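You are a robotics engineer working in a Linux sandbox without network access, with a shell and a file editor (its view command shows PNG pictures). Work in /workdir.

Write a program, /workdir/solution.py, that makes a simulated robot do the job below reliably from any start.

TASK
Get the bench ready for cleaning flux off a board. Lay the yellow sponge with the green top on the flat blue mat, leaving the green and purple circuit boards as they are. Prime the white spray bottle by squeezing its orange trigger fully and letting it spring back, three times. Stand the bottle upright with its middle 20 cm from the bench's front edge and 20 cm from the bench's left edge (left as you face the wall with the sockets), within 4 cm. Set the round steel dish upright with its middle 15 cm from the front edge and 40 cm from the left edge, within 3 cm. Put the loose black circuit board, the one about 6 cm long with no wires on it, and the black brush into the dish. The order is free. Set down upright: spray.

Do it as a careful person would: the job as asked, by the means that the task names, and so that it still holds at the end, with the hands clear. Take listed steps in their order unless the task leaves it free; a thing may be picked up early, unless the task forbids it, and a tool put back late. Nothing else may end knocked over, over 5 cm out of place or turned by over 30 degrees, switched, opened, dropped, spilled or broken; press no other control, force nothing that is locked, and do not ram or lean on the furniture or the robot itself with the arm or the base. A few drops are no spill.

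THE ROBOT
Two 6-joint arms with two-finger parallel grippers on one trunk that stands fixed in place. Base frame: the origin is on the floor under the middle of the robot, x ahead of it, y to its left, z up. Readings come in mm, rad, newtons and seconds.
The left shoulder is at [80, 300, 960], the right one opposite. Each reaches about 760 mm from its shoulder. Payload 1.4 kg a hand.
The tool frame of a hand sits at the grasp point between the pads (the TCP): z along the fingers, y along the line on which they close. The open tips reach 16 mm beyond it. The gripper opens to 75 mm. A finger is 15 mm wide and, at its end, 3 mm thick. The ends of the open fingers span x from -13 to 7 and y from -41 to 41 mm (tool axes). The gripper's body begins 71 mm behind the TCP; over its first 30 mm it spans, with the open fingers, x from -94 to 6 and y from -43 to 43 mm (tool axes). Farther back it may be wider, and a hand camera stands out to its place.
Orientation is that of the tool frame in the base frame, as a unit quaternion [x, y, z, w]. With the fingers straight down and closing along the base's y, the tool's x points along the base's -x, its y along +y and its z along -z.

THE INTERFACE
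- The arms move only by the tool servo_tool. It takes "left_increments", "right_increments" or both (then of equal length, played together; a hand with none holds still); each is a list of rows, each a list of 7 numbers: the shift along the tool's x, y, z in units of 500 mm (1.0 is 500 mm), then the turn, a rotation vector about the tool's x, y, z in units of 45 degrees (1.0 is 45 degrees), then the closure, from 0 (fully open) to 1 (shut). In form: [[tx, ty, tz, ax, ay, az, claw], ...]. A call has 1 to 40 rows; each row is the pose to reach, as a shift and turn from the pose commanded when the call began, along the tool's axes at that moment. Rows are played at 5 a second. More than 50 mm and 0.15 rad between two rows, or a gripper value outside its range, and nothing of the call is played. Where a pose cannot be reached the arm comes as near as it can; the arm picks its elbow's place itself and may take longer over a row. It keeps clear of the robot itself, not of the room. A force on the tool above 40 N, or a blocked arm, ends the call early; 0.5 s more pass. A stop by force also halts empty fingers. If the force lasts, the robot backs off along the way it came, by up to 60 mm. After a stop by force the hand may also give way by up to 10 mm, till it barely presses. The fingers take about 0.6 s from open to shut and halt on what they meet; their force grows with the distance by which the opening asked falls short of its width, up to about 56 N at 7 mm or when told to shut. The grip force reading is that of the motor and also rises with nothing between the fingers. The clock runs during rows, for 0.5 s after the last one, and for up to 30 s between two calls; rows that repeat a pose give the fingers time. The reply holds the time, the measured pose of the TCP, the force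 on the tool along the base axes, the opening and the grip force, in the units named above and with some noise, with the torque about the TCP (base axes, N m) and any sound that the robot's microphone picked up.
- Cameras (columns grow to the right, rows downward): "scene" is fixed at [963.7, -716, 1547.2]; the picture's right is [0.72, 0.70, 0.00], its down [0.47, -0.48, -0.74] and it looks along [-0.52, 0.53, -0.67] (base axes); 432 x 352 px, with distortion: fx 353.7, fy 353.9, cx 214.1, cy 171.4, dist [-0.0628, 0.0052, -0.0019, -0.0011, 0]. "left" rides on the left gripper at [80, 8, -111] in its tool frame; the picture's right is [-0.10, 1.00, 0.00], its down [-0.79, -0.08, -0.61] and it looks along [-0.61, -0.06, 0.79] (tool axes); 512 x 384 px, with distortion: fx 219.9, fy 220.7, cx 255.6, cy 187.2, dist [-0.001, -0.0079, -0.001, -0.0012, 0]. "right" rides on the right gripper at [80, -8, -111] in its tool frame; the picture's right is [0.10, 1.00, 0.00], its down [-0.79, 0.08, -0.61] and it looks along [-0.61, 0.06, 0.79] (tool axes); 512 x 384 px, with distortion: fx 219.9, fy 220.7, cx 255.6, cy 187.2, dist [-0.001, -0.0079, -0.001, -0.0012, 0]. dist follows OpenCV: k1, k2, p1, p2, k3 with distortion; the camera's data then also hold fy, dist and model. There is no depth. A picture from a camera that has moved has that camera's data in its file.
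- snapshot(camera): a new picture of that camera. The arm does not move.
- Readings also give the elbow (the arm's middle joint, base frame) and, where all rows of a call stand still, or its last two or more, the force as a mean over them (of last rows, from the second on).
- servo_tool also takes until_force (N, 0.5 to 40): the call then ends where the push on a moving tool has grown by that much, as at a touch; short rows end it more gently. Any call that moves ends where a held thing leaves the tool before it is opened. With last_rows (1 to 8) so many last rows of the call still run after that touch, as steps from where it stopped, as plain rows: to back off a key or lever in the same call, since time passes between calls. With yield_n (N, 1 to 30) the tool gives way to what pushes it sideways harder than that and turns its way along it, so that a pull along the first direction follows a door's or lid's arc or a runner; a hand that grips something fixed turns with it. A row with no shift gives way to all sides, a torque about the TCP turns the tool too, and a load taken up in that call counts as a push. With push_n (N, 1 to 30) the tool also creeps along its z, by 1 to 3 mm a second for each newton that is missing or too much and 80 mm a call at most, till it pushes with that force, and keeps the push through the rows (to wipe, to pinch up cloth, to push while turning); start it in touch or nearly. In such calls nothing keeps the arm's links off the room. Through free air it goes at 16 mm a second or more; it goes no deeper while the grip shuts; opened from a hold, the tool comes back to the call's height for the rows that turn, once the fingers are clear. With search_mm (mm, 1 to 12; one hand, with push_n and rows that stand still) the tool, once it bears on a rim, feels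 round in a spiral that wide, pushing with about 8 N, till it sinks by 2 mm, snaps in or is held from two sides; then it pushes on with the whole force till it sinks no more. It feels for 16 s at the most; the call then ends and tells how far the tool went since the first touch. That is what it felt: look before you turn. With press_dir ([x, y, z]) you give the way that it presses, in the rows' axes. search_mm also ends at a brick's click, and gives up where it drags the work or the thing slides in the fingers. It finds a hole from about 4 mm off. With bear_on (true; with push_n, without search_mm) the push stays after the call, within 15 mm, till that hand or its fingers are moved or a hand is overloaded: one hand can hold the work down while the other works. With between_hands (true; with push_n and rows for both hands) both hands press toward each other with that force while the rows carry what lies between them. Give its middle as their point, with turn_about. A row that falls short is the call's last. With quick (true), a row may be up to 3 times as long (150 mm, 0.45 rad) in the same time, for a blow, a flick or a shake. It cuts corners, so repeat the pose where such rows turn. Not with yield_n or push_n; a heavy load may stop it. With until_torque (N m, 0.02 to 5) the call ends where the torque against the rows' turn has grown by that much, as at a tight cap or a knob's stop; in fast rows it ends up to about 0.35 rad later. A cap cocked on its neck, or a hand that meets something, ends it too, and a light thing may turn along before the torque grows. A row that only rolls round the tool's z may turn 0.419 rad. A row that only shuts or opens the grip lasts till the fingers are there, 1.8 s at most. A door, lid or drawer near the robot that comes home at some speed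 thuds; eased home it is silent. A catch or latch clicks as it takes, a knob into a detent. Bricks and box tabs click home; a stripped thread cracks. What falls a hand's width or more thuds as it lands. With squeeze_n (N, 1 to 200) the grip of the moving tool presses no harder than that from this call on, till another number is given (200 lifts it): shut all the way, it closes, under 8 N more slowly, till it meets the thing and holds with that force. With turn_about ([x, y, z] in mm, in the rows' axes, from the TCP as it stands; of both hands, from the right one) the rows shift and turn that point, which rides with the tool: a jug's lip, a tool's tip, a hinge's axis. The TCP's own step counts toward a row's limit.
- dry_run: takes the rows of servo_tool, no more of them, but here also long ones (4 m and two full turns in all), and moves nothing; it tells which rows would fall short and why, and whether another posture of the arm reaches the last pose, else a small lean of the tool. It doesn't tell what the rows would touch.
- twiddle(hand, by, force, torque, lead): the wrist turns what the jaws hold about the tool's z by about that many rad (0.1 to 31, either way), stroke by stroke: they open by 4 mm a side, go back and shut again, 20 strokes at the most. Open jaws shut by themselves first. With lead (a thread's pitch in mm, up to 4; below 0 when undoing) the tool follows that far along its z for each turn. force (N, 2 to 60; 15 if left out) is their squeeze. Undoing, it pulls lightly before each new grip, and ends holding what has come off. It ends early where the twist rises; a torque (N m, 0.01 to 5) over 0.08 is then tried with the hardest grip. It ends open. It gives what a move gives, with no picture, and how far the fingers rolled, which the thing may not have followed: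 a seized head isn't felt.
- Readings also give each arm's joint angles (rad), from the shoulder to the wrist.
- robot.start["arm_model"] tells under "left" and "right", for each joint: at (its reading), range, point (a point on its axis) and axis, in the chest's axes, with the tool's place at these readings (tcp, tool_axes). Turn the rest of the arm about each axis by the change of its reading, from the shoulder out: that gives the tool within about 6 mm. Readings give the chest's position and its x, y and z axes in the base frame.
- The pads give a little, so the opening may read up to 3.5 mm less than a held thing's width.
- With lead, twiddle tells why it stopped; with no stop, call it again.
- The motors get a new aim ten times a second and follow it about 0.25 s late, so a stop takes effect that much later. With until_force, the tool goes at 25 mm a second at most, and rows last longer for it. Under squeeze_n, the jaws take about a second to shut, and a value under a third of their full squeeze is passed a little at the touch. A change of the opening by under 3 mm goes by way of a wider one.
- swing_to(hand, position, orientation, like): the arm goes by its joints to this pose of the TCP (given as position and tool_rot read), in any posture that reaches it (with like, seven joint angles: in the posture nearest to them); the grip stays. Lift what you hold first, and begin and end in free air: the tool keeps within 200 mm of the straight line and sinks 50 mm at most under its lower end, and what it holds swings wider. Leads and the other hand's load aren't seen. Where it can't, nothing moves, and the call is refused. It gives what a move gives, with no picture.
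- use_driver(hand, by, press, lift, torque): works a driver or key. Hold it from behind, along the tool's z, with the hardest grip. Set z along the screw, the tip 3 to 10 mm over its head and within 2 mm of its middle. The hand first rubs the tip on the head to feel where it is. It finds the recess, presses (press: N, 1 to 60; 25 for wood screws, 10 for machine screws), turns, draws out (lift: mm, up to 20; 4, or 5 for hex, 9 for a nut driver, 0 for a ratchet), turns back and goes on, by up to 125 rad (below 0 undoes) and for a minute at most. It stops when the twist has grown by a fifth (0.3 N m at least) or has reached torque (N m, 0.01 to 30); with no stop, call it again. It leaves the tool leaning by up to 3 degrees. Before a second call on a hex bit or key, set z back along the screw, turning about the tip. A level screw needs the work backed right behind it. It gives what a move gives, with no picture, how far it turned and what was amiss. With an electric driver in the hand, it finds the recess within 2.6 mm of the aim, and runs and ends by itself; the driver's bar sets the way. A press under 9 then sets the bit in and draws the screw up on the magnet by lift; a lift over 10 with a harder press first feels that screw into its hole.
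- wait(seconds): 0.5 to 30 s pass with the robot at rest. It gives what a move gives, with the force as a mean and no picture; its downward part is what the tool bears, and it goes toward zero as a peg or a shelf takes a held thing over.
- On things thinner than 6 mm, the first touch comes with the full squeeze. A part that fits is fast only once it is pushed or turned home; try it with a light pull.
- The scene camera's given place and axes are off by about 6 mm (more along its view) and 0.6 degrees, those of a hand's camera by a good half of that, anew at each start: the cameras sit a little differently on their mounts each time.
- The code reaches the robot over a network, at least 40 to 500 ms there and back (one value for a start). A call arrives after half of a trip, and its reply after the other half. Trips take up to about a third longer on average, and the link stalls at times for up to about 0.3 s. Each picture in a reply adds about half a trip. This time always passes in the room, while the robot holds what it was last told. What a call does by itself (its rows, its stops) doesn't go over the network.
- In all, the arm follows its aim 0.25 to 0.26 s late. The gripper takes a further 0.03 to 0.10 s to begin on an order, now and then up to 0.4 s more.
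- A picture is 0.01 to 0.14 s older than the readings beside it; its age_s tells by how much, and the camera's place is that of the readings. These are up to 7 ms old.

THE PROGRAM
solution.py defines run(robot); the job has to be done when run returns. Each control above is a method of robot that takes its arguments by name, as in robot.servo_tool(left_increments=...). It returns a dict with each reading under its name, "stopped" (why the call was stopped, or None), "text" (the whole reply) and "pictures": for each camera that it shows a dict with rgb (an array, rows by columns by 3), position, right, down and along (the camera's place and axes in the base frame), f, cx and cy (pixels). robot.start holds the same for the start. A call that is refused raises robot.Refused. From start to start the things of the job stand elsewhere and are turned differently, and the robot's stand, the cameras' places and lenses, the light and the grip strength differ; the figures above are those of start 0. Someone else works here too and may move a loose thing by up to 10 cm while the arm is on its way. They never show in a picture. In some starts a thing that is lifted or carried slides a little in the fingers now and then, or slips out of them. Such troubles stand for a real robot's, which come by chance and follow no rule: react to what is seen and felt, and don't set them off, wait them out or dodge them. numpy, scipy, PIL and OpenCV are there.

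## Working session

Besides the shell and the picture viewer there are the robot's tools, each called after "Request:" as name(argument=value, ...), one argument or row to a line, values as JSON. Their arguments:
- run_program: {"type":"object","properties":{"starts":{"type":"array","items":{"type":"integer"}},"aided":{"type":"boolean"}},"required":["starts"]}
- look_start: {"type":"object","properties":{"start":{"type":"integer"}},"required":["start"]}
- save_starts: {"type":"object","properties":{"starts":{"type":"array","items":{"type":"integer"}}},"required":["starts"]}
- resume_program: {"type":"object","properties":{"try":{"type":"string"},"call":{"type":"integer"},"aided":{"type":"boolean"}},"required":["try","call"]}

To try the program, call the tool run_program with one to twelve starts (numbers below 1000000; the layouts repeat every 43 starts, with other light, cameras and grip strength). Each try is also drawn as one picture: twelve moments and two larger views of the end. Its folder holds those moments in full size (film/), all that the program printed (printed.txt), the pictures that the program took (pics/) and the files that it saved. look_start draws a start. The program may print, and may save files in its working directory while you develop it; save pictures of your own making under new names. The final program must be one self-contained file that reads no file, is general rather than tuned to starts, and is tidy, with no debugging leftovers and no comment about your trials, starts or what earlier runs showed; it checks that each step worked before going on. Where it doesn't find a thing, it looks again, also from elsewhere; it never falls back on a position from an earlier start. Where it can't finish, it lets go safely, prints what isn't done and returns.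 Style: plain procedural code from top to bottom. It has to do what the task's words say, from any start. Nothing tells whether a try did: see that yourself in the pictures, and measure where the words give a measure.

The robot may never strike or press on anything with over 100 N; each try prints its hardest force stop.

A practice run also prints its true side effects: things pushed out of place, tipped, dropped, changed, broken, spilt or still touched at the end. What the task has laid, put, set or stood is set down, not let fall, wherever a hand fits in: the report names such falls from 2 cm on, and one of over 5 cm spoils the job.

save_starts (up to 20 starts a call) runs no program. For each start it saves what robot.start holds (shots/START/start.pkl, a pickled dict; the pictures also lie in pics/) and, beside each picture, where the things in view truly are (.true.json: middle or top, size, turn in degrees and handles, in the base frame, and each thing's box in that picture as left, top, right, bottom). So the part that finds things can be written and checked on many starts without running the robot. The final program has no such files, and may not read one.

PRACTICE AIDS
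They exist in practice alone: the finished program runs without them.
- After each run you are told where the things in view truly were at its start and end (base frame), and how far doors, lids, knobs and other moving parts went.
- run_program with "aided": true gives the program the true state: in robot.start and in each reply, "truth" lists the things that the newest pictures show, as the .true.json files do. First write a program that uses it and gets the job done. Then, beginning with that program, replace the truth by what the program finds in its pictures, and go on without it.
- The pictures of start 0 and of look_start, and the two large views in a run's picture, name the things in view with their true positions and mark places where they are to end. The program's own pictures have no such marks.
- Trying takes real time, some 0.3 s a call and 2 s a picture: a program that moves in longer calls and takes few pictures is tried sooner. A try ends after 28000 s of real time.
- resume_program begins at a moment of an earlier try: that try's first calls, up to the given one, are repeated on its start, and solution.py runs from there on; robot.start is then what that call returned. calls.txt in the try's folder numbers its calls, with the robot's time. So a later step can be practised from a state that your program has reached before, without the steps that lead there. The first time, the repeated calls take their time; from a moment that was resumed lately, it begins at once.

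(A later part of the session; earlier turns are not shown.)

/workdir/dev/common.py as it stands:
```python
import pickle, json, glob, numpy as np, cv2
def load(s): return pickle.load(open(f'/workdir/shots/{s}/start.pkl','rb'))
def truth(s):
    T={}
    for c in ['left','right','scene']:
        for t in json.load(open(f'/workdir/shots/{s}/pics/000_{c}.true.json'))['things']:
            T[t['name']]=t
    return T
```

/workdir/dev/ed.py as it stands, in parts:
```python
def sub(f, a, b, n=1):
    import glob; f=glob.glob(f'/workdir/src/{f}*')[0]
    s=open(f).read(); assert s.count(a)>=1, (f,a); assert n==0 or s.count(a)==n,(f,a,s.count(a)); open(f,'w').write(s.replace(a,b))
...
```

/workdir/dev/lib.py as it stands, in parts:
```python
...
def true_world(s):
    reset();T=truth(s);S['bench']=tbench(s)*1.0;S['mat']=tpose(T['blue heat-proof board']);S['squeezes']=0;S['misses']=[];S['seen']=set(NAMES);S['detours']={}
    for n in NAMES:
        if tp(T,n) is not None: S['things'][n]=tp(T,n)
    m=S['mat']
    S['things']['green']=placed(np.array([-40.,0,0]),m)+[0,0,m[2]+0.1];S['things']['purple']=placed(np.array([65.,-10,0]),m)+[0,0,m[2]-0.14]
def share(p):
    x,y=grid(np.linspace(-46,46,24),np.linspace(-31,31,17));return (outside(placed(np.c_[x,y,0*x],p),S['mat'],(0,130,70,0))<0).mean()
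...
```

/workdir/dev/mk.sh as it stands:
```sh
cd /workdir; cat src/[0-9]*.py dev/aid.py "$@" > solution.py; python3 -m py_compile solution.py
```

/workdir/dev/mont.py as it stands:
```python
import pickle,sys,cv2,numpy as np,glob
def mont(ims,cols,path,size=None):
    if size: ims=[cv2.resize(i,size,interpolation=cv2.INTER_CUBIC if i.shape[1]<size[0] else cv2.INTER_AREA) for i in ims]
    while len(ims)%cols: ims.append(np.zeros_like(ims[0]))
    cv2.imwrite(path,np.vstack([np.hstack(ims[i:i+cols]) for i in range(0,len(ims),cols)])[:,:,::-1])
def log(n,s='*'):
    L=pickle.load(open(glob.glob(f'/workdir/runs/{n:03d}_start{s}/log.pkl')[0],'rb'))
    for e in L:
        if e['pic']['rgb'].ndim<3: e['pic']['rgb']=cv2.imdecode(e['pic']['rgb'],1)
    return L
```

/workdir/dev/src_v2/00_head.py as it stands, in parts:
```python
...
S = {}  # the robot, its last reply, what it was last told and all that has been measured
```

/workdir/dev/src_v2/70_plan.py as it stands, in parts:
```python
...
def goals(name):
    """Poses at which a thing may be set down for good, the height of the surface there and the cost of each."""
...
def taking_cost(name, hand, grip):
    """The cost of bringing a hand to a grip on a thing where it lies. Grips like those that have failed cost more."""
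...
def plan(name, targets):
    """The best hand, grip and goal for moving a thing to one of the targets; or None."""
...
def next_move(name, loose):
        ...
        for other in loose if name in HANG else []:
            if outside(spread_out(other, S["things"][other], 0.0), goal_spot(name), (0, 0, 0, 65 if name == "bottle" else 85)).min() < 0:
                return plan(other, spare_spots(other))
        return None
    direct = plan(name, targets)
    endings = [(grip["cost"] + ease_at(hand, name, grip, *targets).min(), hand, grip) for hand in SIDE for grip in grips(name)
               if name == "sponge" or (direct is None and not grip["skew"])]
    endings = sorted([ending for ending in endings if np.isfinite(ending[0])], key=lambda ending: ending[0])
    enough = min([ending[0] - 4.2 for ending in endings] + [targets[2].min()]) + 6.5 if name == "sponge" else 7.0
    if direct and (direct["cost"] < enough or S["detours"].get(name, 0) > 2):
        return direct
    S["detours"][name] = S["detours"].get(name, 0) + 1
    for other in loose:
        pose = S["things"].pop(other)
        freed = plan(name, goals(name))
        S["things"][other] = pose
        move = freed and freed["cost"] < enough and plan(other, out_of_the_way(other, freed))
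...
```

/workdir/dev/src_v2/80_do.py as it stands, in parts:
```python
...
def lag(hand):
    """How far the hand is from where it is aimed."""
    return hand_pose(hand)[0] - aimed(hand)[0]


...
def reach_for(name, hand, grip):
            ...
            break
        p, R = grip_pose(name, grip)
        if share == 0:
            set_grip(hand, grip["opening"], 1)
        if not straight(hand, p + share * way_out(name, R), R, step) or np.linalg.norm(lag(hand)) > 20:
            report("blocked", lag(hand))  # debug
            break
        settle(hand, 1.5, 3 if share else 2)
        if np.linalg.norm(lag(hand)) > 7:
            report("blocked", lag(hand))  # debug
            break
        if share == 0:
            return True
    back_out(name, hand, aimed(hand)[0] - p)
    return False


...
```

View /workdir/runs/035_start4029/film.png

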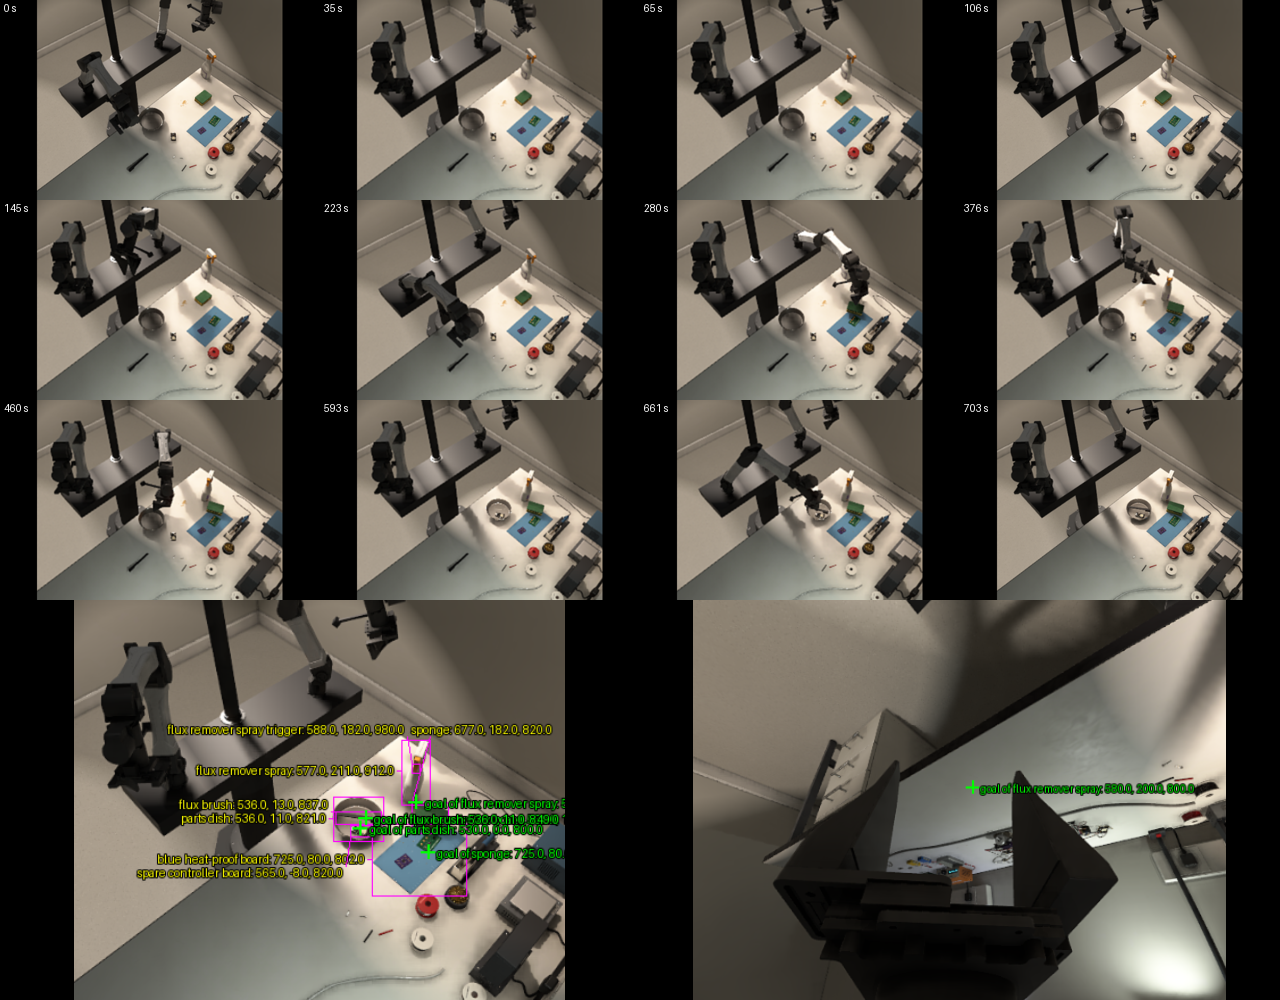

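```bash
cd /workdir/dev; cat ed.py; cat > k23.py <<'E'
from lib import *
import lib
from multiprocessing import Pool
def one(s):
    true_world(s);S['seen']=set(S['things']);t=goals('sponge')
    d=plan('sponge',t)
    if d is None: return f"{s}: none"
    g=d['grip']
    return f"{s}: tmin {t[2].min():.1f} cost {d['cost']:.1f} take {taking_cost('sponge',d['hand'],g):.1f} grip {g['cost']:.1f} share {share(d['goal']):.2f} {d['hand']}"
if __name__=='__main__':
    with Pool(2) as p: print("\n".join(p.map(one,[0,1,6,7,16,18,22,24,26,28,30,33,38,40])))
E
python3 k23.py; cat lib.py | head -80
```

```text
def sub(f, a, b, n=1):
    import glob; f=glob.glob(f'/workdir/src/{f}*')[0]
    s=open(f).read(); assert s.count(a)>=1, (f,a); assert n==0 or s.count(a)==n,(f,a,s.count(a)); open(f,'w').write(s.replace(a,b))
def between(f, a, b, new):
    import glob; f=glob.glob(f'/workdir/src/{f}*')[0]
    s=open(f).read(); i=s.index(a); j=s.index(b,i+1) if b else len(s); open(f,'w').write(s[:i]+new+s[j:])
0: tmin 1.5 cost 5.6 take 1.3 grip 1.3 share 0.68 left
1: tmin 1.5 cost 4.9 take 0.7 grip 0.7 share 0.77 left
6: tmin 1.5 cost 6.3 take 0.9 grip 0.9 share 0.64 right
7: tmin 1.5 cost 6.8 take 1.3 grip 1.3 share 0.64 right
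16: tmin 1.5 cost 7.0 take 1.3 grip 1.3 share 0.63 right
18: tmin 1.5 cost 6.5 take 0.7 grip 0.7 share 0.65 left
22: tmin 1.5 cost 7.5 take 1.3 grip 1.3 share 0.63 right
24: none
26: tmin 1.5 cost 6.9 take 3.0 grip 3.0 share 0.76 left
28: tmin 1.5 cost 6.4 take 0.9 grip 0.9 share 0.64 right
30: tmin 1.5 cost 11.0 take 5.1 grip 5.0 share 0.64 left
33: tmin 1.5 cost 4.1 take 0.9 grip 0.9 share 0.83 left
38: tmin 1.5 cost 6.6 take 3.0 grip 3.0 share 0.77 left
40: tmin 1.5 cost 5.4 take 1.0 grip 1.0 share 0.76 left
import os; os.environ['OMP_NUM_THREADS']='1'; os.environ['OPENBLAS_NUM_THREADS']='1'
import glob,sys,time,pickle,json
sys.path.insert(0,'/workdir/dev')
from common import load,truth
from mont import mont,log
for f in sorted(glob.glob('/workdir/src/[0-9]*.py')): exec(compile(open(f).read(),f,'exec'))
np.set_printoptions(precision=2,suppress=True,linewidth=200)
def reset():
    S.clear(); S.update({'mount':{},'things':{},'arm':{h:ARM_MEAN.copy() for h in SIDE},'scene':np.zeros(6),'eye':np.array([963.7,-716,1547.]),'seen':set(),'squeezes':0,'misses':[],'detours':{},'seen close':set(),'empty':[],'urgent':None,'doubt':set(),'calibrated':True})
def tbench(s):
    B=truth(s).get('bench left corner',{'top':[500,70]})['top'];return np.array([B[0]-170,B[1]+230,0])
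def tpose(t): return np.array([*t['centre'][:2],np.radians(t['yaw'])])
def dots(im,uv,k=1,col=(255,0,0)):
    for p in np.reshape(uv,(-1,2)):
        cv2.circle(im,(int(round((p[0]+.5)*k-.5)),int(round((p[1]+.5)*k-.5))),1,col,-1)
def img(v,k=1): return cv2.resize(np.clip(v['rgb'],0,255).astype(np.uint8),None,fx=k,fy=k,interpolation=cv2.INTER_CUBIC)
def restore(e):
    reset(); S.update(pickle.loads(pickle.dumps(e['state']))); S['reply']=e['reply']
    return make_view(e['name'],e['pic'])
def state(n,s): return pickle.load(open(f'/workdir/runs/{n:03d}_start{s}/state.pkl','rb'))
def recal(n,s):
    L=log(n,s);st=state(n,s);reset();S['mount']=st['mount'];S['things']=st['things'];S['reply']=L[0]['reply']
    vs=[make_view(e['name'],e['pic']) for e in L if e['tag']=='cal']
    S['mat']=find_mat(vs[-1]);S['bench']=find_front(vs[-1],S['mat'])
    t=time.time();print(calibrate(vs[-1],vs[:-1]),time.time()-t,S['mat'],S['bench'])
    return L
def plane(v,o,a,b,ra,rb,k=4,gain=1.2):
    A,B=np.meshgrid(np.arange(*ra,1/k),np.arange(*rb,1/k)[::-1]);P=o+A[...,None]*a+B[...,None]*b
    im=np.clip(sample(v['rgb'],project(v,P))*gain,0,255).astype(np.uint8).copy()
    for x in range(ra[0],ra[1],10):
        for z in range(rb[0],rb[1],10): cv2.circle(im,(int((x-ra[0])*k),int((rb[1]-z)*k)),1,(0,0,255),-1)
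        if x%20==0: cv2.putText(im,str(x),(int((x-ra[0])*k)-8,im.shape[0]-4),0,0.4,(255,0,0))
    for z in range(rb[0],rb[1],20): cv2.putText(im,str(z),(0,int((rb[1]-z)*k)+4),0,0.4,(255,0,0))
    return im
NAMES={"bottle":"flux remover spray","dish":"parts dish","board":"spare controller board","brush":"flux brush","sponge":"sponge","green":"green power board","purple":"purple pasted board"}
def tp(T,n):
    t=T.get(NAMES[n])
    if t is None: return None
    c=np.array(t['centre'][:2]);a=np.radians(t.get('yaw',0))
    if n=='bottle': a+=np.pi;c=c-10*heading(a)[:2]
    if n=='sponge': a=box_of(np.array(t['corners']))[0][2]
    return np.r_[c,a]
def perr(n,p,t):
    d=p-t;d[2]=0 if n=='dish' else np.degrees(wrap(d[2],2*np.pi if n in('bottle','brush') else np.pi));return d
def draw(im,v,n,pose,k=1):
    if n=='dish': dots(im,project(v,np.r_[pose[:2],RIM_TOP]+RIM*heading(np.arange(40)*np.pi/20)),k);return
    for part,sh in MODELS[n][0]:
        h=cv2.convexHull(np.round(((project(v,placed(part,pose))+.5)*k-.5)*4).astype(np.int32));cv2.polylines(im,[h],True,(255,0,0) if sh else (0,0,255),1,cv2.LINE_AA,2)
def use(n,s):
    L=log(n,s);st=state(n,s);reset();S.update(st);return L
def mk(e):
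    S['reply']=e['reply'];return make_view(e['name'],e['pic'])
def true_world(s):
    reset();T=truth(s);S['bench']=tbench(s)*1.0;S['mat']=tpose(T['blue heat-proof board']);S['squeezes']=0;S['misses']=[];S['seen']=set(NAMES);S['detours']={}
    for n in NAMES:
        if tp(T,n) is not None: S['things'][n]=tp(T,n)
    m=S['mat']
    S['things']['green']=placed(np.array([-40.,0,0]),m)+[0,0,m[2]+0.1];S['things']['purple']=placed(np.array([65.,-10,0]),m)+[0,0,m[2]-0.14]
def share(p):
    x,y=grid(np.linspace(-46,46,24),np.linspace(-31,31,17));return (outside(placed(np.c_[x,y,0*x],p),S['mat'],(0,130,70,0))<0).mean()
def report(*a): print(*a)
def rawpics(n,s):
    out={}
    for f in sorted(glob.glob(f'/workdir/runs/{n:03d}_start{s}/pics/*.png')):
        k,c=f.split('/')[-1][:-4].split('_');d=json.load(open(f[:-4]+'.json'));d['rgb']=cv2.imread(f)[...,::-1].copy();out[int(k),c]=d
    return out
def rawcal(n,s):
    """Calibrates from the pictures of an unaided try; gives its pictures."""
    P=rawpics(n,s)
    class Rb: start=load(s)
    begin(Rb)
    rep=dict(Rb.start)
    for h in SIDE:
        sd=SIDE[h];rep[h+'_joint angles']=np.insert(angles(h,np.array([200.0,-sd*420,1060]),aim(-sd*0.7,0.35))[0],2,0)
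    S['reply']=rep
    keys=[k for k in P if k[0]>0];sc=[i for i,k in enumerate(keys) if k[1]=='scene']
    v=make_view('scene',P[keys[sc[0]]]);S['mat']=find_mat(v);S['bench']=find_front(v,S['mat'])
    vs=[make_view(k[1],P[k]) for k in keys[sc[1]+1:sc[2]+1]]
    calibrate(vs[-1],vs[:-1]);S['calibrated']=True
    return P
```

```bash
cd /workdir/dev; python3 - <<'E'
from ed import *
sub('70','''enough = min([ending[0] - 4.2 for ending in endings] + [targets[2].min()]) + 6.5 if name == "sponge" else 7.0''',
'''enough = min([ending[0] + 1.3 for ending in endings] + [targets[2].min() + 6.5]) if name == "sponge" else 7.0''')
sub('80','''        if np.linalg.norm(lag(hand)) > 7:
''','''        if np.linalg.norm(lag(hand)) > (10 if share else 7):
''')
E
time python3 k22.py
```

```text
0: spl 0.68/0.68 in14 c5.6/5.5 | 1: spl 0.77/0.77 in18 c4.9/4.8 | 2: spl 0.77/0.77 in18 c4.9/4.9 | 3: spl 0.77/0.77 in18 c5.0/4.9 | 4: spl 0.77/0.77 in18 c5.0/4.9 | 5: spl 0.77/0.77 in18 c5.1/4.9 | 6: spr 0.64/0.64 in10 c6.3/6.2 | 7: bol+spl 0.77/0.77 in18 c5.1/4.8 | 8: spl 0.76/0.76 in18 c5.2/5.1 | 9: spl 0.77/0.77 in18 c4.8/4.8 | 10: spl 0.77/0.77 in18 c4.8/4.6 | 11: spl 0.77/0.77 in18 c4.9/4.8 | 12: spl 0.76/0.76 in18 c5.0/5.0 | 13: spl 0.77/0.77 in18 c4.9/4.9 | 14: spl 0.77/0.77 in18 c5.0/4.8 | 15: spl 0.77/0.77 in18 c4.9/4.9 | 16: spr 0.63/0.72 in10 c7.0/5.0 | 17: spl 0.77/0.77 in18 c4.9/4.9 | 18: spl 0.65/0.72 in14 c6.5/5.6 | 19: spl 0.77/0.77 in18 c4.9/4.9 | 20: spl 0.77/0.77 in18 c4.8/4.5 | 21: spl 0.77/0.77 in18 c4.7/4.5 | 22: spr 0.63/0.65 in10 c7.5/6.9 | 23: spl 0.77/0.77 in18 c4.9/4.9 | 24: bol+spl 0.68/0.73 in14 c5.6/5.8 | 25: bol+spl 0.77/0.77 in18 c4.9/4.8 | 26: spl+spl 0.77/0.77 in18 c4.9/4.8 | 27: spl 0.77/0.77 in18 c4.9/4.6 | 28: bol+spl 0.77/0.76 in18 c5.0/4.8 | 29: spl 0.77/0.77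 in18 c5.1/4.9 | 30: spl 0.64/0.77 in22 c11.0/4.9 | 31: spl 0.77/0.77 in18 c5.1/4.9 | 32: spl 0.77/0.77 in18 c4.8/4.8 | 33: spl 0.83/0.83 in22 c4.1/3.9 | 34: spl 0.76/0.76 in18 c5.0/4.9 | 35: spl 0.77/0.77 in18 c5.0/4.9 | 36: spl 0.77/0.77 in18 c4.5/4.5 | 37: spl 0.77/0.77 in18 c4.8/4.8 | 38: bol+spl 0.73/0.77 in18 c5.4/4.8 | 39: bol+spl 0.77/0.77 in18 c5.1/4.8 | 40: spl 0.76/0.76 in18 c5.4/5.2 | 41: spl 0.77/0.77 in18 c4.8/4.6
real	1m55.190s
user	3m6.869s
sys	0m8.818s
```

```bash
cd /workdir/dev; cat t2.py; cat stress.py; cat an.sh
```

```text
from lib import *
import lib
for s in map(int,sys.argv[1:]):
    true_world(s);line=[f'{s:2d}'];S['seen']=set(S['things'])
    def shift(P):
        global t
        g=P['grip'];path=P['path'];m=P['name'];note(m,P['goal'])
        line.append(f"{m[:3]}{'' if finished(m) else '*'} {P['hand'][0]} c{P['cost']:.1f} t{np.arccos(-g['R'][2,2]):.1f} w{g['width']} h{path[1].max():.0f}"+(f" {time.time()-t:.0f}s" if time.time()-t>8 else ''))
        if m=='sponge' and finished(m): line[-1]+=f" cov{share(P['goal']):.2f}"
        return True
    def prime(hand,grip):
        S['squeezes']=3;line.append(f"P {hand[0]}{taking_cost('bottle',hand,grip):.1f}");return True
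    lib.shift=shift;lib.prime=prime
    for k in range(14):
        t=time.time()
        jobs = sorted([job for job in JOBS if not finished(job)], key=lambda job: job != S["urgent"])
        unfinished = [name for name in MOVABLE if name in jobs]
        if not (any(attempt(job, unfinished, False) for job in jobs) or any(attempt(job, MOVABLE, True) for job in jobs)): break
    print(" | ".join(line),jobs or '',flush=True)
from lib import *
import lib
from multiprocessing import Pool
BOX={'sponge':((30,210),(150,390)),'bottle':((40,300),(40,180)),'dish':((55,170),(460,720)),'board':((190,350),(470,750)),'brush':((40,260),(630,900))}
def ok(n,p):
    S['things'].pop(n,None)
    back,left=(p[:2]-S['bench'][:2])
    if back<{'sponge':28,'dish':50}.get(n,40) or left>-40: return False
    r=min(np.linalg.norm(p[:2]-foot(h)[:2]) for h in SIDE)
    if r>{'sponge':600,'bottle':620,'dish':560,'board':700,'brush':630}[n]: return False
    pts=spread_out(n,p,0.0)
    return gaps(pts,n,False).min()>8 and outside(pts,S['mat'],(0,130,70,0)).min()>3
def world(seed):
    rng=np.random.default_rng(seed);true_world(0);S['seen']=set(S['things'])
    S['bench']=np.array([rng.choice([280,330,330,330,380,380]),rng.choice([300,350,350,400,400,400,450,550],p=[.17,.12,.12,.17,.17,.17,.055,.025]),0.])
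    m=S['bench']+[345,-320,-np.pi/2]
    if rng.random()<.15: m+=[rng.uniform(-30,10),rng.uniform(-85,45),rng.uniform(-.09,.09)+np.pi*rng.integers(2)]
    S['mat']=m;S['things']={'green':placed(np.array([-40.,0,0]),m)+[0,0,m[2]+0.1],'purple':placed(np.array([65.,-10,0]),m)+[0,0,m[2]-0.14]}
    for n,(a,b) in BOX.items():
        while True:
            p=S['bench']+[rng.uniform(*a),-rng.uniform(*b),rng.uniform(-np.pi,np.pi)]
            if ok(n,p): break
        S['things'][n]=p
    moved=''
    if seed%2:
        n=rng.choice(list(BOX));p0=S['things'][n]
        while True:
            p=p0+rng.uniform(40,100)*heading(rng.uniform(0,7))
            if ok(n,p): break
        S['things'][n]=p;moved=n
    return moved
def one(seed):
    moved=world(seed);line=[f'{seed} {S["bench"][:2].astype(int)} {moved}'];t=[0];n=[0]
    start={k:v.copy() for k,v in S['things'].items()}
    def shift(P):
        g=P['grip'];path=P['path'];m=P['name'];note(m,P['goal']);n[0]+=1
        line.append(f"{m[:3]}{'' if finished(m) else '*'} {P['hand'][0]} c{P['cost']:.1f} t{np.arccos(-g['R'][2,2]):.1f} l{abs(g['R'][2,1]):.1f} w{g['width']} h{path[1].max():.0f}"+(f" {time.time()-t[0]:.0f}s" if time.time()-t[0]>15 else ''))
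        if m=='sponge' and finished(m): line[-1]+=f" cov{share(P['goal']):.2f}"
        return True
    def prime(hand,grip):
        S['squeezes']=3;line.append(f"P {hand[0]}{taking_cost('bottle',hand,grip):.1f}");return True
    lib.shift=shift;lib.prime=prime
    for k in range(16):
        t[0]=time.time()
        jobs = sorted([job for job in JOBS if not finished(job)], key=lambda job: job != S["urgent"])
        unfinished = [name for name in MOVABLE if name in jobs]
        if not (any(attempt(job, unfinished, False) for job in jobs) or any(attempt(job, MOVABLE, True) for job in jobs)): break
    return ('FAIL ' if jobs else 'ok ')+f'n{n[0]} '+" | ".join(line)+(' '+str({j:start[j].round(1).tolist() for j in jobs if j in start})+str(jobs) if jobs else '')
if __name__=='__main__':
    seeds=range(int(sys.argv[1]),int(sys.argv[2])) if sys.argv[1]!='l' else list(map(int,sys.argv[2:]))
    with Pool(2) as p:
        for r in p.imap(one,seeds): print(r,flush=True)
# anomalies of a run
for d in /workdir/runs/$(printf %03d $1)_start*; do
echo "== ${d##*start}: $(grep -E ' (move|prime) ' $d/trace.txt | awk '{printf "%s ", ($2=="move")?$3:"prime"}')| strokes $(grep -c ' trigger .*\[20' $d/trace.txt)/$(grep -c ' trigger ' $d/trace.txt)"
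grep -E 'stopped|not seen|blocked|no room|carried False|grip False|confirm|search|slow| mat ' $d/trace.txt | cut -c1-110
python3 - $d <<'P'
import sys,re,numpy as np
for l in open(sys.argv[1]+'/trace.txt'):
    m=re.match(r'\d+ (hover \w+|fit|dish) \[(.*?)\]',l)
    if m and np.hypot(*np.array(m.group(2).split(),float)[:2])>12: print(l.strip()[:100])
P
done
```

```bash
cd /workdir/dev; (python3 t2.py 7 28 16 24 > /tmp/a.txt &) ; python3 t2.py 26 38 18 22 > /tmp/b.txt; sleep 15; cat /tmp/a.txt /tmp/b.txt; cd ..; sh dev/mk.sh
```

```text
 7 | bot* l c5.3 t1.0 w22 h33 | spo l c5.1 t0.7 w64 h29 cov0.77 | bot l c1.1 t1.0 w22 h33 | P l0.0 | dis l c0.0 t0.3 w3 h30 | boa r c0.5 t0.4 w29 h58 | bru r c0.5 t0.4 w9 h58 
28 | bot* l c4.5 t0.6 w22 h33 | spo l c5.0 t0.7 w64 h29 cov0.77 | bot l c1.6 t0.6 w22 h33 | P r0.0 | dis l c0.0 t0.3 w3 h30 | boa r c0.4 t0.4 w29 h58 | bru r c0.3 t0.2 w9 h58 
16 | spo r c7.0 t0.9 w64 h29 cov0.63 | bot l c1.6 t1.0 w22 h33 | P l0.0 | dis r c0.0 t0.3 w3 h30 | boa r c0.6 t0.6 w29 h58 | bru r c1.6 t0.6 w9 h58 
24 | bot* l c4.1 t1.0 w22 h33 | spo l c5.6 t0.9 w64 h29 cov0.68 | bot l c1.6 t1.0 w22 h33 | P l0.0 | dis r c0.0 t0.3 w3 h30 | boa r c0.6 t0.6 w29 h58 | bru r c0.5 t0.4 w9 h58 
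26 | spo* l c9.1 t0.6 w64 h20 | spo l c4.9 t0.7 w64 h29 cov0.77 | bot l c1.5 t1.0 w22 h33 | P l0.0 | dis l c0.0 t0.3 w3 h30 | boa r c1.2 t0.4 w52 h58 | bru r c0.3 t0.2 w9 h58 
38 | bot* l c4.3 t0.6 w22 h33 | spo l c5.4 t0.6 w64 h29 cov0.73 | bot l c1.7 t0.6 w22 h33 | P r0.0 | dis l c0.0 t0.3 w3 h30 | boa r c0.5 t0.4 w29 h58 | bru r c0.5 t0.4 w9 h58 
18 | spo l c6.5 t0.7 w64 h20 cov0.65 | bot r c2.5 t1.4 w22 h33 | P l0.0 | dis r c0.0 t0.3 w3 h30 | boa r c1.6 t0.6 w52 h58 | bru r c0.5 t0.4 w9 h58 
22 | spo r c7.5 t0.9 w64 h29 cov0.63 | bot l c5.5 t1.4 w31 h33 | P l0.0 | dis r c0.0 t0.3 w3 h30 | boa r c4.5 t0.9 w52 h58 | bru r c0.5 t0.4 w9 h58 
```

Request:
run_program(
  starts=[5167,5188,5186,5198,5166,5182],
  aided=true,
)

```text
start 5167: the program ran to its end; ended at 728 s after 311 calls; force stops 0; side effects: none; picture: runs/036_start5167/film.png
truly, at the start (base frame, mm): sponge middle [445.0, 123.0, 816.0]; blue heat-proof board middle [675.0, 80.0, 802.0], turned -90.0 degrees; flux remover spray middle [442.0, 285.0, 912.0], turned 100.0 degrees; flux remover spray trigger middle [447.0, 254.0, 980.0], turned to -0.0 degrees (shut 0.0, open 20.0); bench left corner top [500.0, 170.0, 800.0], turned -90.0 degrees; parts dish middle [413.0, -163.0, 821.0], turned -1.0 degrees; spare controller board middle [566.0, -312.0, 806.0], turned 72.0 degrees; flux brush middle [475.0, -411.0, 805.0], turned 85.0 degrees
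truly, at the end (base frame, mm): sponge middle [658.0, 191.0, 820.0]; blue heat-proof board middle [675.0, 80.0, 802.0], turned -90.0 degrees; flux remover spray middle [526.0, 195.0, 912.0], turned -130.0 degrees; flux remover spray trigger middle [545.0, 219.0, 980.0], turned to -0.0 degrees (shut 0.0, open 20.0); bench left corner top [500.0, 170.0, 800.0], turned -90.0 degrees; parts dish middle [484.0, 9.0, 821.0], turned 6.0 degrees; spare controller board middle [471.0, 38.0, 820.0], turned 39.0 degrees; flux brush middle [478.0, 4.0, 833.0], turned 33.0 degrees
truly, parts that move: flux remover spray trigger turns from 0 (shut) to 20 (open) degrees: -0 at the start, -0 to 20 on the way, -0 at the end; station heat dial turns from -80 (shut) to 80 (open) degrees: -80 at the start, -80 to -80 on the way, -80 at the end; station power key slides from 0 (shut) to 2 (open) mm: -0 at the start, -0 to -0 on the way, -0 at the end
All done.

start 5188: the program ran to its end; ended at 570 s after 230 calls; force stops 0; side effects: none; picture: runs/036_start5188/film.png
truly, at the start (base frame, mm): sponge middle [401.0, 85.0, 816.0]; blue heat-proof board middle [675.0, 30.0, 802.0], turned -90.0 degrees; flux remover spray middle [417.0, 236.0, 912.0], turned 70.0 degrees; flux remover spray trigger middle [406.0, 207.0, 980.0], turned to -0.0 degrees (shut 0.0, open 20.0); bench left corner top [500.0, 120.0, 800.0], turned -90.0 degrees; parts dish middle [430.0, -217.0, 821.0], turned -168.0 degrees; spare controller board middle [569.0, -273.0, 806.0], turned 28.0 degrees; flux brush middle [548.0, -403.0, 805.0], turned 10.0 degrees
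truly, at the end (base frame, mm): sponge middle [705.0, -84.0, 820.0]; blue heat-proof board middle [675.0, 30.0, 802.0], turned -90.0 degrees; flux remover spray middle [519.0, 158.0, 912.0], turned -35.0 degrees; flux remover spray trigger middle [494.0, 176.0, 980.0], turned to -0.0 degrees (shut 0.0, open 20.0); bench left corner top [500.0, 120.0, 800.0], turned -90.0 degrees; parts dish middle [473.0, -48.0, 821.0], turned -175.0 degrees; spare controller board middle [459.0, -19.0, 820.0], turned 30.0 degrees; flux brush middle [481.0, -43.0, 832.0], turned 18.0 degrees
truly, parts that move: flux remover spray trigger turns from 0 (shut) to 20 (open) degrees: -0 at the start, -0 to 20 on the way, -0 at the end; station heat dial turns from -80 (shut) to 80 (open) degrees: -80 at the start, -80 to -80 on the way, -80 at the end; station power key slides from 0 (shut) to 2 (open) mm: -0 at the start, -0 to -0 on the way, -0 at the end
All done.

start 5186: the program ran to its end; ended at 1553 s after 523 calls; force stops 0; side effects: sponge on the floor; sponge was dropped, not set down; picture: runs/036_start5186/film.png
truly, at the start (base frame, mm): sponge middle [519.0, 33.0, 816.0]; blue heat-proof board middle [675.0, 30.0, 802.0], turned -90.0 degrees; flux remover spray middle [552.0, 276.0, 912.0], turned -3.0 degrees; flux remover spray trigger middle [521.0, 278.0, 980.0], turned to -0.0 degrees (shut 0.0, open 20.0); bench left corner top [500.0, 120.0, 800.0], turned -90.0 degrees; parts dish middle [428.0, -168.0, 821.0], turned -57.0 degrees; spare controller board middle [576.0, -379.0, 806.0], turned 72.0 degrees; flux brush middle [442.0, -394.0, 805.0], turned 73.0 degrees
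truly, at the end (base frame, mm): blue heat-proof board middle [675.0, 30.0, 802.0], turned -90.0 degrees; flux remover spray middle [518.0, 145.0, 912.0], turned 36.0 degrees; flux remover spray trigger middle [493.0, 127.0, 980.0], turned to -0.0 degrees (shut 0.0, open 20.0); bench left corner top [500.0, 120.0, 800.0], turned -90.0 degrees; parts dish middle [473.0, -51.0, 821.0], turned -59.0 degrees; spare controller board middle [498.0, -70.0, 820.0], turned 29.0 degrees; flux brush middle [475.0, -52.0, 838.0], turned 30.0 degrees
truly, parts that move: flux remover spray trigger turns from 0 (shut) to 20 (open) degrees: -0 at the start, -0 to 20 on the way, -0 at the end; station heat dial turns from -80 (shut) to 80 (open) degrees: -80 at the start, -80 to -80 on the way, -80 at the end; station power key slides from 0 (shut) to 2 (open) mm: -0 at the start, -0 to -0 on the way, -0 at the end; hot plate power key slides from 0 (shut) to 2 (open) mm: -0 at the start, -0 to -0 on the way, -0 at the end
Not done: laying the sponge on the mat.

start 5198: the program ran to its end; ended at 524 s after 227 calls; force stops 0; side effects: none; picture: runs/036_start5198/film.png
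truly, at the start (base frame, mm): sponge middle [531.0, 154.0, 816.0]; blue heat-proof board middle [675.0, 80.0, 802.0], turned -90.0 degrees; flux remover spray middle [519.0, 318.0, 912.0], turned 14.0 degrees; flux remover spray trigger middle [489.0, 311.0, 980.0], turned to -0.0 degrees (shut 0.0, open 20.0); bench left corner top [500.0, 170.0, 800.0], turned -90.0 degrees; parts dish middle [430.0, -128.0, 821.0], turned 165.0 degrees; spare controller board middle [572.0, -167.0, 806.0], turned 3.0 degrees; flux brush middle [549.0, -292.0, 805.0], turned -170.0 degrees; black shrink sleeve middle [745.0, -220.0, 802.0], turned 10.0 degrees; red shrink sleeve middle [770.0, -180.0, 802.0], turned -25.0 degrees; purple pasted board middle [665.0, 15.0, 806.0], turned -98.0 degrees
truly, at the end (base frame, mm): sponge middle [702.0, -35.0, 820.0]; blue heat-proof board middle [675.0, 80.0, 802.0], turned -90.0 degrees; flux remover spray middle [527.0, 196.0, 912.0], turned -5.0 degrees; flux remover spray trigger middle [496.0, 199.0, 980.0], turned to -0.0 degrees (shut 0.0, open 20.0); bench left corner top [500.0, 170.0, 800.0], turned -90.0 degrees; parts dish middle [485.0, 7.0, 821.0], turned 172.0 degrees; spare controller board middle [505.0, -17.0, 820.0], turned 30.0 degrees; flux brush middle [485.0, 6.0, 837.0], turned -160.0 degrees
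truly, parts that move: flux remover spray trigger turns from 0 (shut) to 20 (open) degrees: -0 at the start, -0 to 20 on the way, -0 at the end; station heat dial turns from -80 (shut) to 80 (open) degrees: -80 at the start, -80 to -80 on the way, -80 at the end; station power key slides from 0 (shut) to 2 (open) mm: -0 at the start, -0 to -0 on the way, -0 at the end
All done.

start 5166: the program ran to its end; ended at 521 s after 223 calls; force stops 0; side effects: none; picture: runs/036_start5166/film.png
truly, at the start (base frame, mm): sponge middle [369.0, -20.0, 816.0]; blue heat-proof board middle [675.0, 30.0, 802.0], turned -90.0 degrees; flux remover spray middle [486.0, 179.0, 912.0], turned 6.0 degrees; flux remover spray trigger middle [455.0, 176.0, 980.0], turned to -0.0 degrees (shut 0.0, open 20.0); bench left corner top [500.0, 120.0, 800.0], turned -90.0 degrees; parts dish middle [438.0, -185.0, 821.0], turned -177.0 degrees; spare controller board middle [613.0, -178.0, 806.0], turned 99.0 degrees; flux brush middle [580.0, -359.0, 805.0], turned 117.0 degrees
truly, at the end (base frame, mm): sponge middle [699.0, -86.0, 820.0]; blue heat-proof board middle [675.0, 30.0, 802.0], turned -90.0 degrees; flux remover spray middle [528.0, 149.0, 912.0], turned 16.0 degrees; flux remover spray trigger middle [499.0, 140.0, 980.0], turned to -0.0 degrees (shut 0.0, open 20.0); bench left corner top [500.0, 120.0, 800.0], turned -90.0 degrees; parts dish middle [473.0, -50.0, 821.0], turned 177.0 degrees; spare controller board middle [456.0, -29.0, 820.0], turned 39.0 degrees; flux brush middle [474.0, -52.0, 838.0], turned -140.0 degrees
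truly, parts that move: flux remover spray trigger turns from 0 (shut) to 20 (open) degrees: -0 at the start, -0 to 20 on the way, -0 at the end; station heat dial turns from -80 (shut) to 80 (open) degrees: -80 at the start, -80 to -80 on the way, -80 at the end; station power key slides from 0 (shut) to 2 (open) mm: -0 at the start, -0 to -0 on the way, -0 at the end
All done.

start 5182: the program ran to its end; ended at 562 s after 241 calls; force stops 0; side effects: none; picture: runs/036_start5182/film.png
truly, at the start (base frame, mm): sponge middle [557.0, -10.0, 816.0]; blue heat-proof board middle [731.0, 72.0, 802.0], turned 90.0 degrees; flux remover spray middle [588.0, 227.0, 912.0], turned 75.0 degrees; flux remover spray trigger middle [580.0, 197.0, 980.0], turned to -0.0 degrees (shut 0.0, open 20.0); bench left corner top [550.0, 120.0, 800.0], turned -90.0 degrees; parts dish middle [518.0, -238.0, 821.0], turned 47.0 degrees; spare controller board middle [711.0, -132.0, 806.0], turned -47.0 degrees; flux brush middle [452.0, -423.0, 805.0], turned 153.0 degrees
truly, at the end (base frame, mm): sponge middle [708.0, -47.0, 820.0]; blue heat-proof board middle [731.0, 72.0, 802.0], turned 90.0 degrees; flux remover spray middle [576.0, 157.0, 912.0], turned 66.0 degrees; flux remover spray trigger middle [564.0, 129.0, 980.0], turned to -0.0 degrees (shut 0.0, open 20.0); bench left corner top [550.0, 120.0, 800.0], turned -90.0 degrees; parts dish middle [525.0, -43.0, 821.0], turned 49.0 degrees; spare controller board middle [521.0, -5.0, 820.0], turned 10.0 degrees; flux brush middle [524.0, -43.0, 838.0], turned 170.0 degrees
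truly, parts that move: flux remover spray trigger turns from 0 (shut) to 20 (open) degrees: -0 at the start, -0 to 20 on the way, -0 at the end; station heat dial turns from -80 (shut) to 80 (open) degrees: -80 at the start, -80 to -80 on the way, -80 at the end; station power key slides from 0 (shut) to 2 (open) mm: -0 at the start, -0 to -0 on the way, -0 at the end
All done.
```

```bash
cd /workdir; sh dev/an.sh 36; head -70 runs/036_start5186/trace.txt | cut -c1-200; cat dev/aid.py
```

```text
== 5166: sponge bottle prime dish board brush | strokes 3/3
== 5167: bottle bottle bottle sponge bottle prime dish board brush | strokes 3/3
168 carried False 0.00 [ 9.8 -1.5 23.4]
169 stopped: stopped in row 1 (left hand): the held thing left the tool; the commanded pose is now the measure
228 carried False 0.00 [ 3.6 -0.4 24.5]
229 stopped: stopped in row 1 (left hand): the held thing left the tool; the commanded pose is now the measure
== 5182: sponge bottle prime dish board board brush | strokes 3/3
== 5186: sponge bottle prime dish board dish board brush | strokes 3/3
191 search sponge
395 search sponge
586 search sponge
748 search sponge
913 search sponge
1077 search sponge
1252 search sponge
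1435 search sponge
885 dish [ 9.3 50.   0. ]
== 5188: sponge bottle prime dish board brush | strokes 3/3
== 5198: sponge bottle prime dish board brush | strokes 3/3
7 check bottle [10.  9.] z912 t0 | dish [2. 2.] z821 t0 | board [ 4. -6.] z806 t0 | brush [ 0. -3.] z805 t7 | sponge [8. 3.] z816 tNone
112 calibration left 439 0.20 1.06
112 calibration right 452 0.21 0.98
112 check bottle [ 4. -0.] z912 t0 | dish [-1. -1.] z821 t0 | board [ 0. -4.] z806 t0 | brush [-2. -3.] z805 t7 | sponge [2. 0.] z816 tNone
112 move sponge left [520.5  33.3   0.9] [423.6 280.3   1.6] 8.68 0.15 64 20.00
148 hover sponge [ 1.4 -3.1  0. ]
155 hover sponge [ 0.7 -0.4  0. ]
165 grip True 58.00 2.30 [0.9 0.1 0.1]
166   lifted [ 0.1  0.7 -2.1] [-0.7  0.4 -2.2]
169   seg [ 1.2 -0.9 -3. ] 58.00 [489. 111. 848.] sponge [486. 113. 832.] yNone tNone
171   seg [ 1.4  0.1 -1.2] 58.00 [456. 195. 849.] sponge [453. 197. 834.] yNone tNone
174   seg [ 0.7  1.5 -0.3] 58.00 [423. 280. 850.] sponge [419. 281. 834.] yNone tNone
174 carried True 58.00 [ 0.7  1.5 -0.3]
176 above [ 0.7  0.  -0.7] [-0.7  0.5  1.9]
176 settled [ 0.7  0.  -0.7] [-0.7  0.5  1.9]
178 down [0.8 0.4 1.8] [-0.3  0.6  3.3]
180 opened [0.5 0.9 0.7] [-0.6 -0.3  2.1]
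191 check bottle [4. 0.] z912 t0 | dish [-2. -0.] z821 t0 | board [ 0. -4.] z806 t0 | brush [-2. -3.] z805 t7 | sponge unseen | sponge [ 232. -142.] z1031 tNone
191 search sponge
321 move bottle left [565.7 275.6   3.1] [545.  161.7   3.9] 1.53 1.00 22 33.00
344 fit [ 4.   1.5 -0. ] 0.9713681
351 fit [ 0.1 -1.9  0. ] 0.982234
361 grip True 23.90 56.30 [-1.   1.   2.8]
364   borne [0.1 0.5 4.1] [ 2.8  0.2 -0.5]
366   lifted [-2.1 -1.2 -0.6] [ 3.8  0.  -4. ]
368   seg [0.2 1.1 1.7] 23.90 [ 559.  224. 1043.] bottle [542. 223. 943.] y18.0 t0
371   seg [-0.5 -1.6  2.3] 23.90 [ 547.  172. 1043.] bottle [533. 166. 944.] y40.0 t1
372   seg [-1.8 -1.2  2.4] 23.90 [ 543.  161. 1043.] bottle [530. 153. 944.] y45.0 t1
373 carried True 23.90 [1.1 0.2 1.3]
376 above [ 2.8  0.5 -3.1] [ 6.9 -4.9 -4. ]
377 settled [ 0.7 -0.  -0.9] [10.3 -9.9 -1. ]
379 down [-0.1 -0.7  4.6] [ 4.8 -5.1 -2. ]
383 opened [-1.9 -1.9  1.4] [-2.1  1.8 -0.5]
395 check bottle [ 4. -1.] z912 t0 | dish [-2. -1.] z821 t0 | board [ 0. -4.] z806 t0 | brush [-3. -3.] z805 t7 | sponge unseen
395 search sponge
508 prime left 1.50
534 fit [ 1.4 -0.1  0. ] 0.93798935
538 fit [ 0.7 -0.2 -0. ] 0.942959
549 trigger 51.00 27.30 [20.] [ 1.1 -0.3 -2.1]
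550   half 58.30 9.20 [6.3]
552 centre [-1.2 -6.3 -2.7] 0.06 0.88
555 centre [-0.   0.4 -2.1] 0.11 0.90
555   open [-0.]
558 trigger 51.70 33.40 [20.] [ 0.7 -0.4  1.4]
560   half 60.10 8.50 [4.4]
562 centre [ 1.5  0.4 -1.9] 0.09 0.90
562   open [-0.]
565 trigger 51.20 32.60 [20.] [0.3 0.  1.3]
566   half 58.40 9.60 [6.5]
568 centre [ 0.5 -5.2 -0.2] 0.10 0.90
573 centre [-2.3  0.7  0.7] 0.13 0.91
573   open [-0.]
586 check bottle [ 3. -1.] z912 t0 | dish [-2. -0.] z821 t0 | board [ 0. -4.] z806 t0 | brush [-2. -3.] z805 t7 | sponge unseen
586 search sponge
686 move dish left [ 426.4 -168.4    0. ] [481.9 -50.    0. ] 0.00 0.30 3 30.00
707 hover dish [ 5.2 -5.1  0. ]
709 hover dish [0.  0.3 0. ]
716 grip True 4.50 56.30 [ 0.2 -2.3  0.7]
718   borne [ 1.8 -3.1  2.8] [-2.   0.9 -1.2]
720   lifted [ 2.1 -2.2  0.6] [ 0.4 -0.7 -5.4]
722   seg [ 1.9 -0.7  1.2] 4.40 [428. -12. 866.] dish [476. -53. 849.] y-52.0 t3
723   seg [ 2.6 -2.6  0.6] 4.40 [435.   0. 866.] dish [482. -42. 848.] y-53.0 t3
724 carried True 4.40 [-1.5 -0.8  0.5]
727 above [-0.7 -2.3  5.1] [-1.6  1.9  0.8]
731 settled [-1.5 -0.2 -1.6] [ 5.  -2.9 -2.5]
733 down [ 0.1 -2.   4.4] [-1.2  0.2 -0.3]
736 opened [-0.9 -1.   2.3] [-1.1  1.   2.7]
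748 check bottle [ 3. -0.] z912 t0 | dish [ 2. -4.] z821 t0 | board [ 0. -4.] z806 t0 | brush [-2. -2.] z805 t7 | sponge unseen
748 search sponge
851 move board right [ 576.1 -383.4    1.2] [496.5 -71.2   0.5] 1.17 0.40 52 58.00


import pickle
np.set_printoptions(precision=1, suppress=True, linewidth=200)
LOG = []
TRUE = {}
NAMES = {"bottle": "flux remover spray", "dish": "parts dish", "board": "spare controller board", "brush": "flux brush", "sponge": "sponge"}
def look(name):
    r = S["robot"].snapshot(camera=name)
    v = make_view(name, r["pictures"][name])
    TRUE.clear(); TRUE.update({t["name"]: t for t in r.get("truth") or []})
    LOG.append(dict(tag=S.get("tag"), pic=dict(r["pictures"][name], rgb=cv2.imencode(".png", r["pictures"][name]["rgb"])[1]), name=name, truth=r.get("truth"), reply={k: x for k, x in S["reply"].items() if k not in ("pictures", "text")},
                    state={k: pickle.loads(pickle.dumps(S[k])) for k in ("arm", "scene", "mount", "things", "mat", "bench", "left", "right", "seen", "squeezes") if k in S}))
    return v
def trig():
    return [t["now"] for t in S["reply"].get("truth") or [] if "trigger" in t["name"]]
def report(*a):
    line = " ".join(f"{x:.2f}" if isinstance(x, float) else str(np.array(x)) if isinstance(x, list) else str(x) for x in a)
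    open("trace.txt", "a").write(f"{S['reply']['t']:.0f} {line}\n")
def check():
    out = []
    for n, k in NAMES.items():
        if n not in S["seen"]: out.append(n + " unseen")
        if k in TRUE and n in S["things"]:
            t = TRUE[k]; c = np.array(t["centre"][:2]); a = np.radians(t.get("yaw", 0))
            if n == "bottle": c = c + 10 * heading(a)[:2]
            out.append(f"{n} {(S['things'][n][:2] - c).round()} z{t['centre'][2]:.0f} t{t.get('tilt')}")
    report("check", " | ".join(out))
_run = run
def run(robot):
    try:
        _run(robot)
    finally:
        pickle.dump(LOG, open("log.pkl", "wb"))
        pickle.dump({k: S[k] for k in S if k not in ("robot", "reply", "debug views")}, open("state.pkl", "wb"))
_follow = follow
def follow(hand, path, **options):
    before = joints(hand); a0 = S[hand]["aim"]
    ok = _follow(hand, path, **options)
    st = S[hand]
    open("joints.txt", "a").write(f"{S['reply']['t']:.1f} {hand[0]} n{len(path)} " + " ".join(str((1000 * x).round().astype(int).tolist()).replace(" ", "") for x in (st["aim"], st["aim"] - a0, joints(hand) - before, joints(hand) - st["aim"], st["lead"], st["trim"])) + f" {lag(hand).round(1).tolist()}\n".replace(", ", ","))
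    return ok
def carried():
    T = {t["name"]: t for t in S["reply"].get("truth") or []}
    hand = "left" if S["left"]["grip"] > 0.5 else "right"
    out = [f"{n} {np.array(T[k]['centre']).round()} y{T[k].get('yaw')} t{T[k].get('tilt')}" for n, k in NAMES.items() if k in T and np.linalg.norm((T[k]["centre"] - hand_pose(hand)[0])[:2]) < 80]
    report("  seg", lag(hand), S["reply"][hand + "_grip_width"], hand_pose(hand)[0].round(), *out)
def final():
    S["tag"] = "final"; look("scene"); report("final", S["squeezes"])
```

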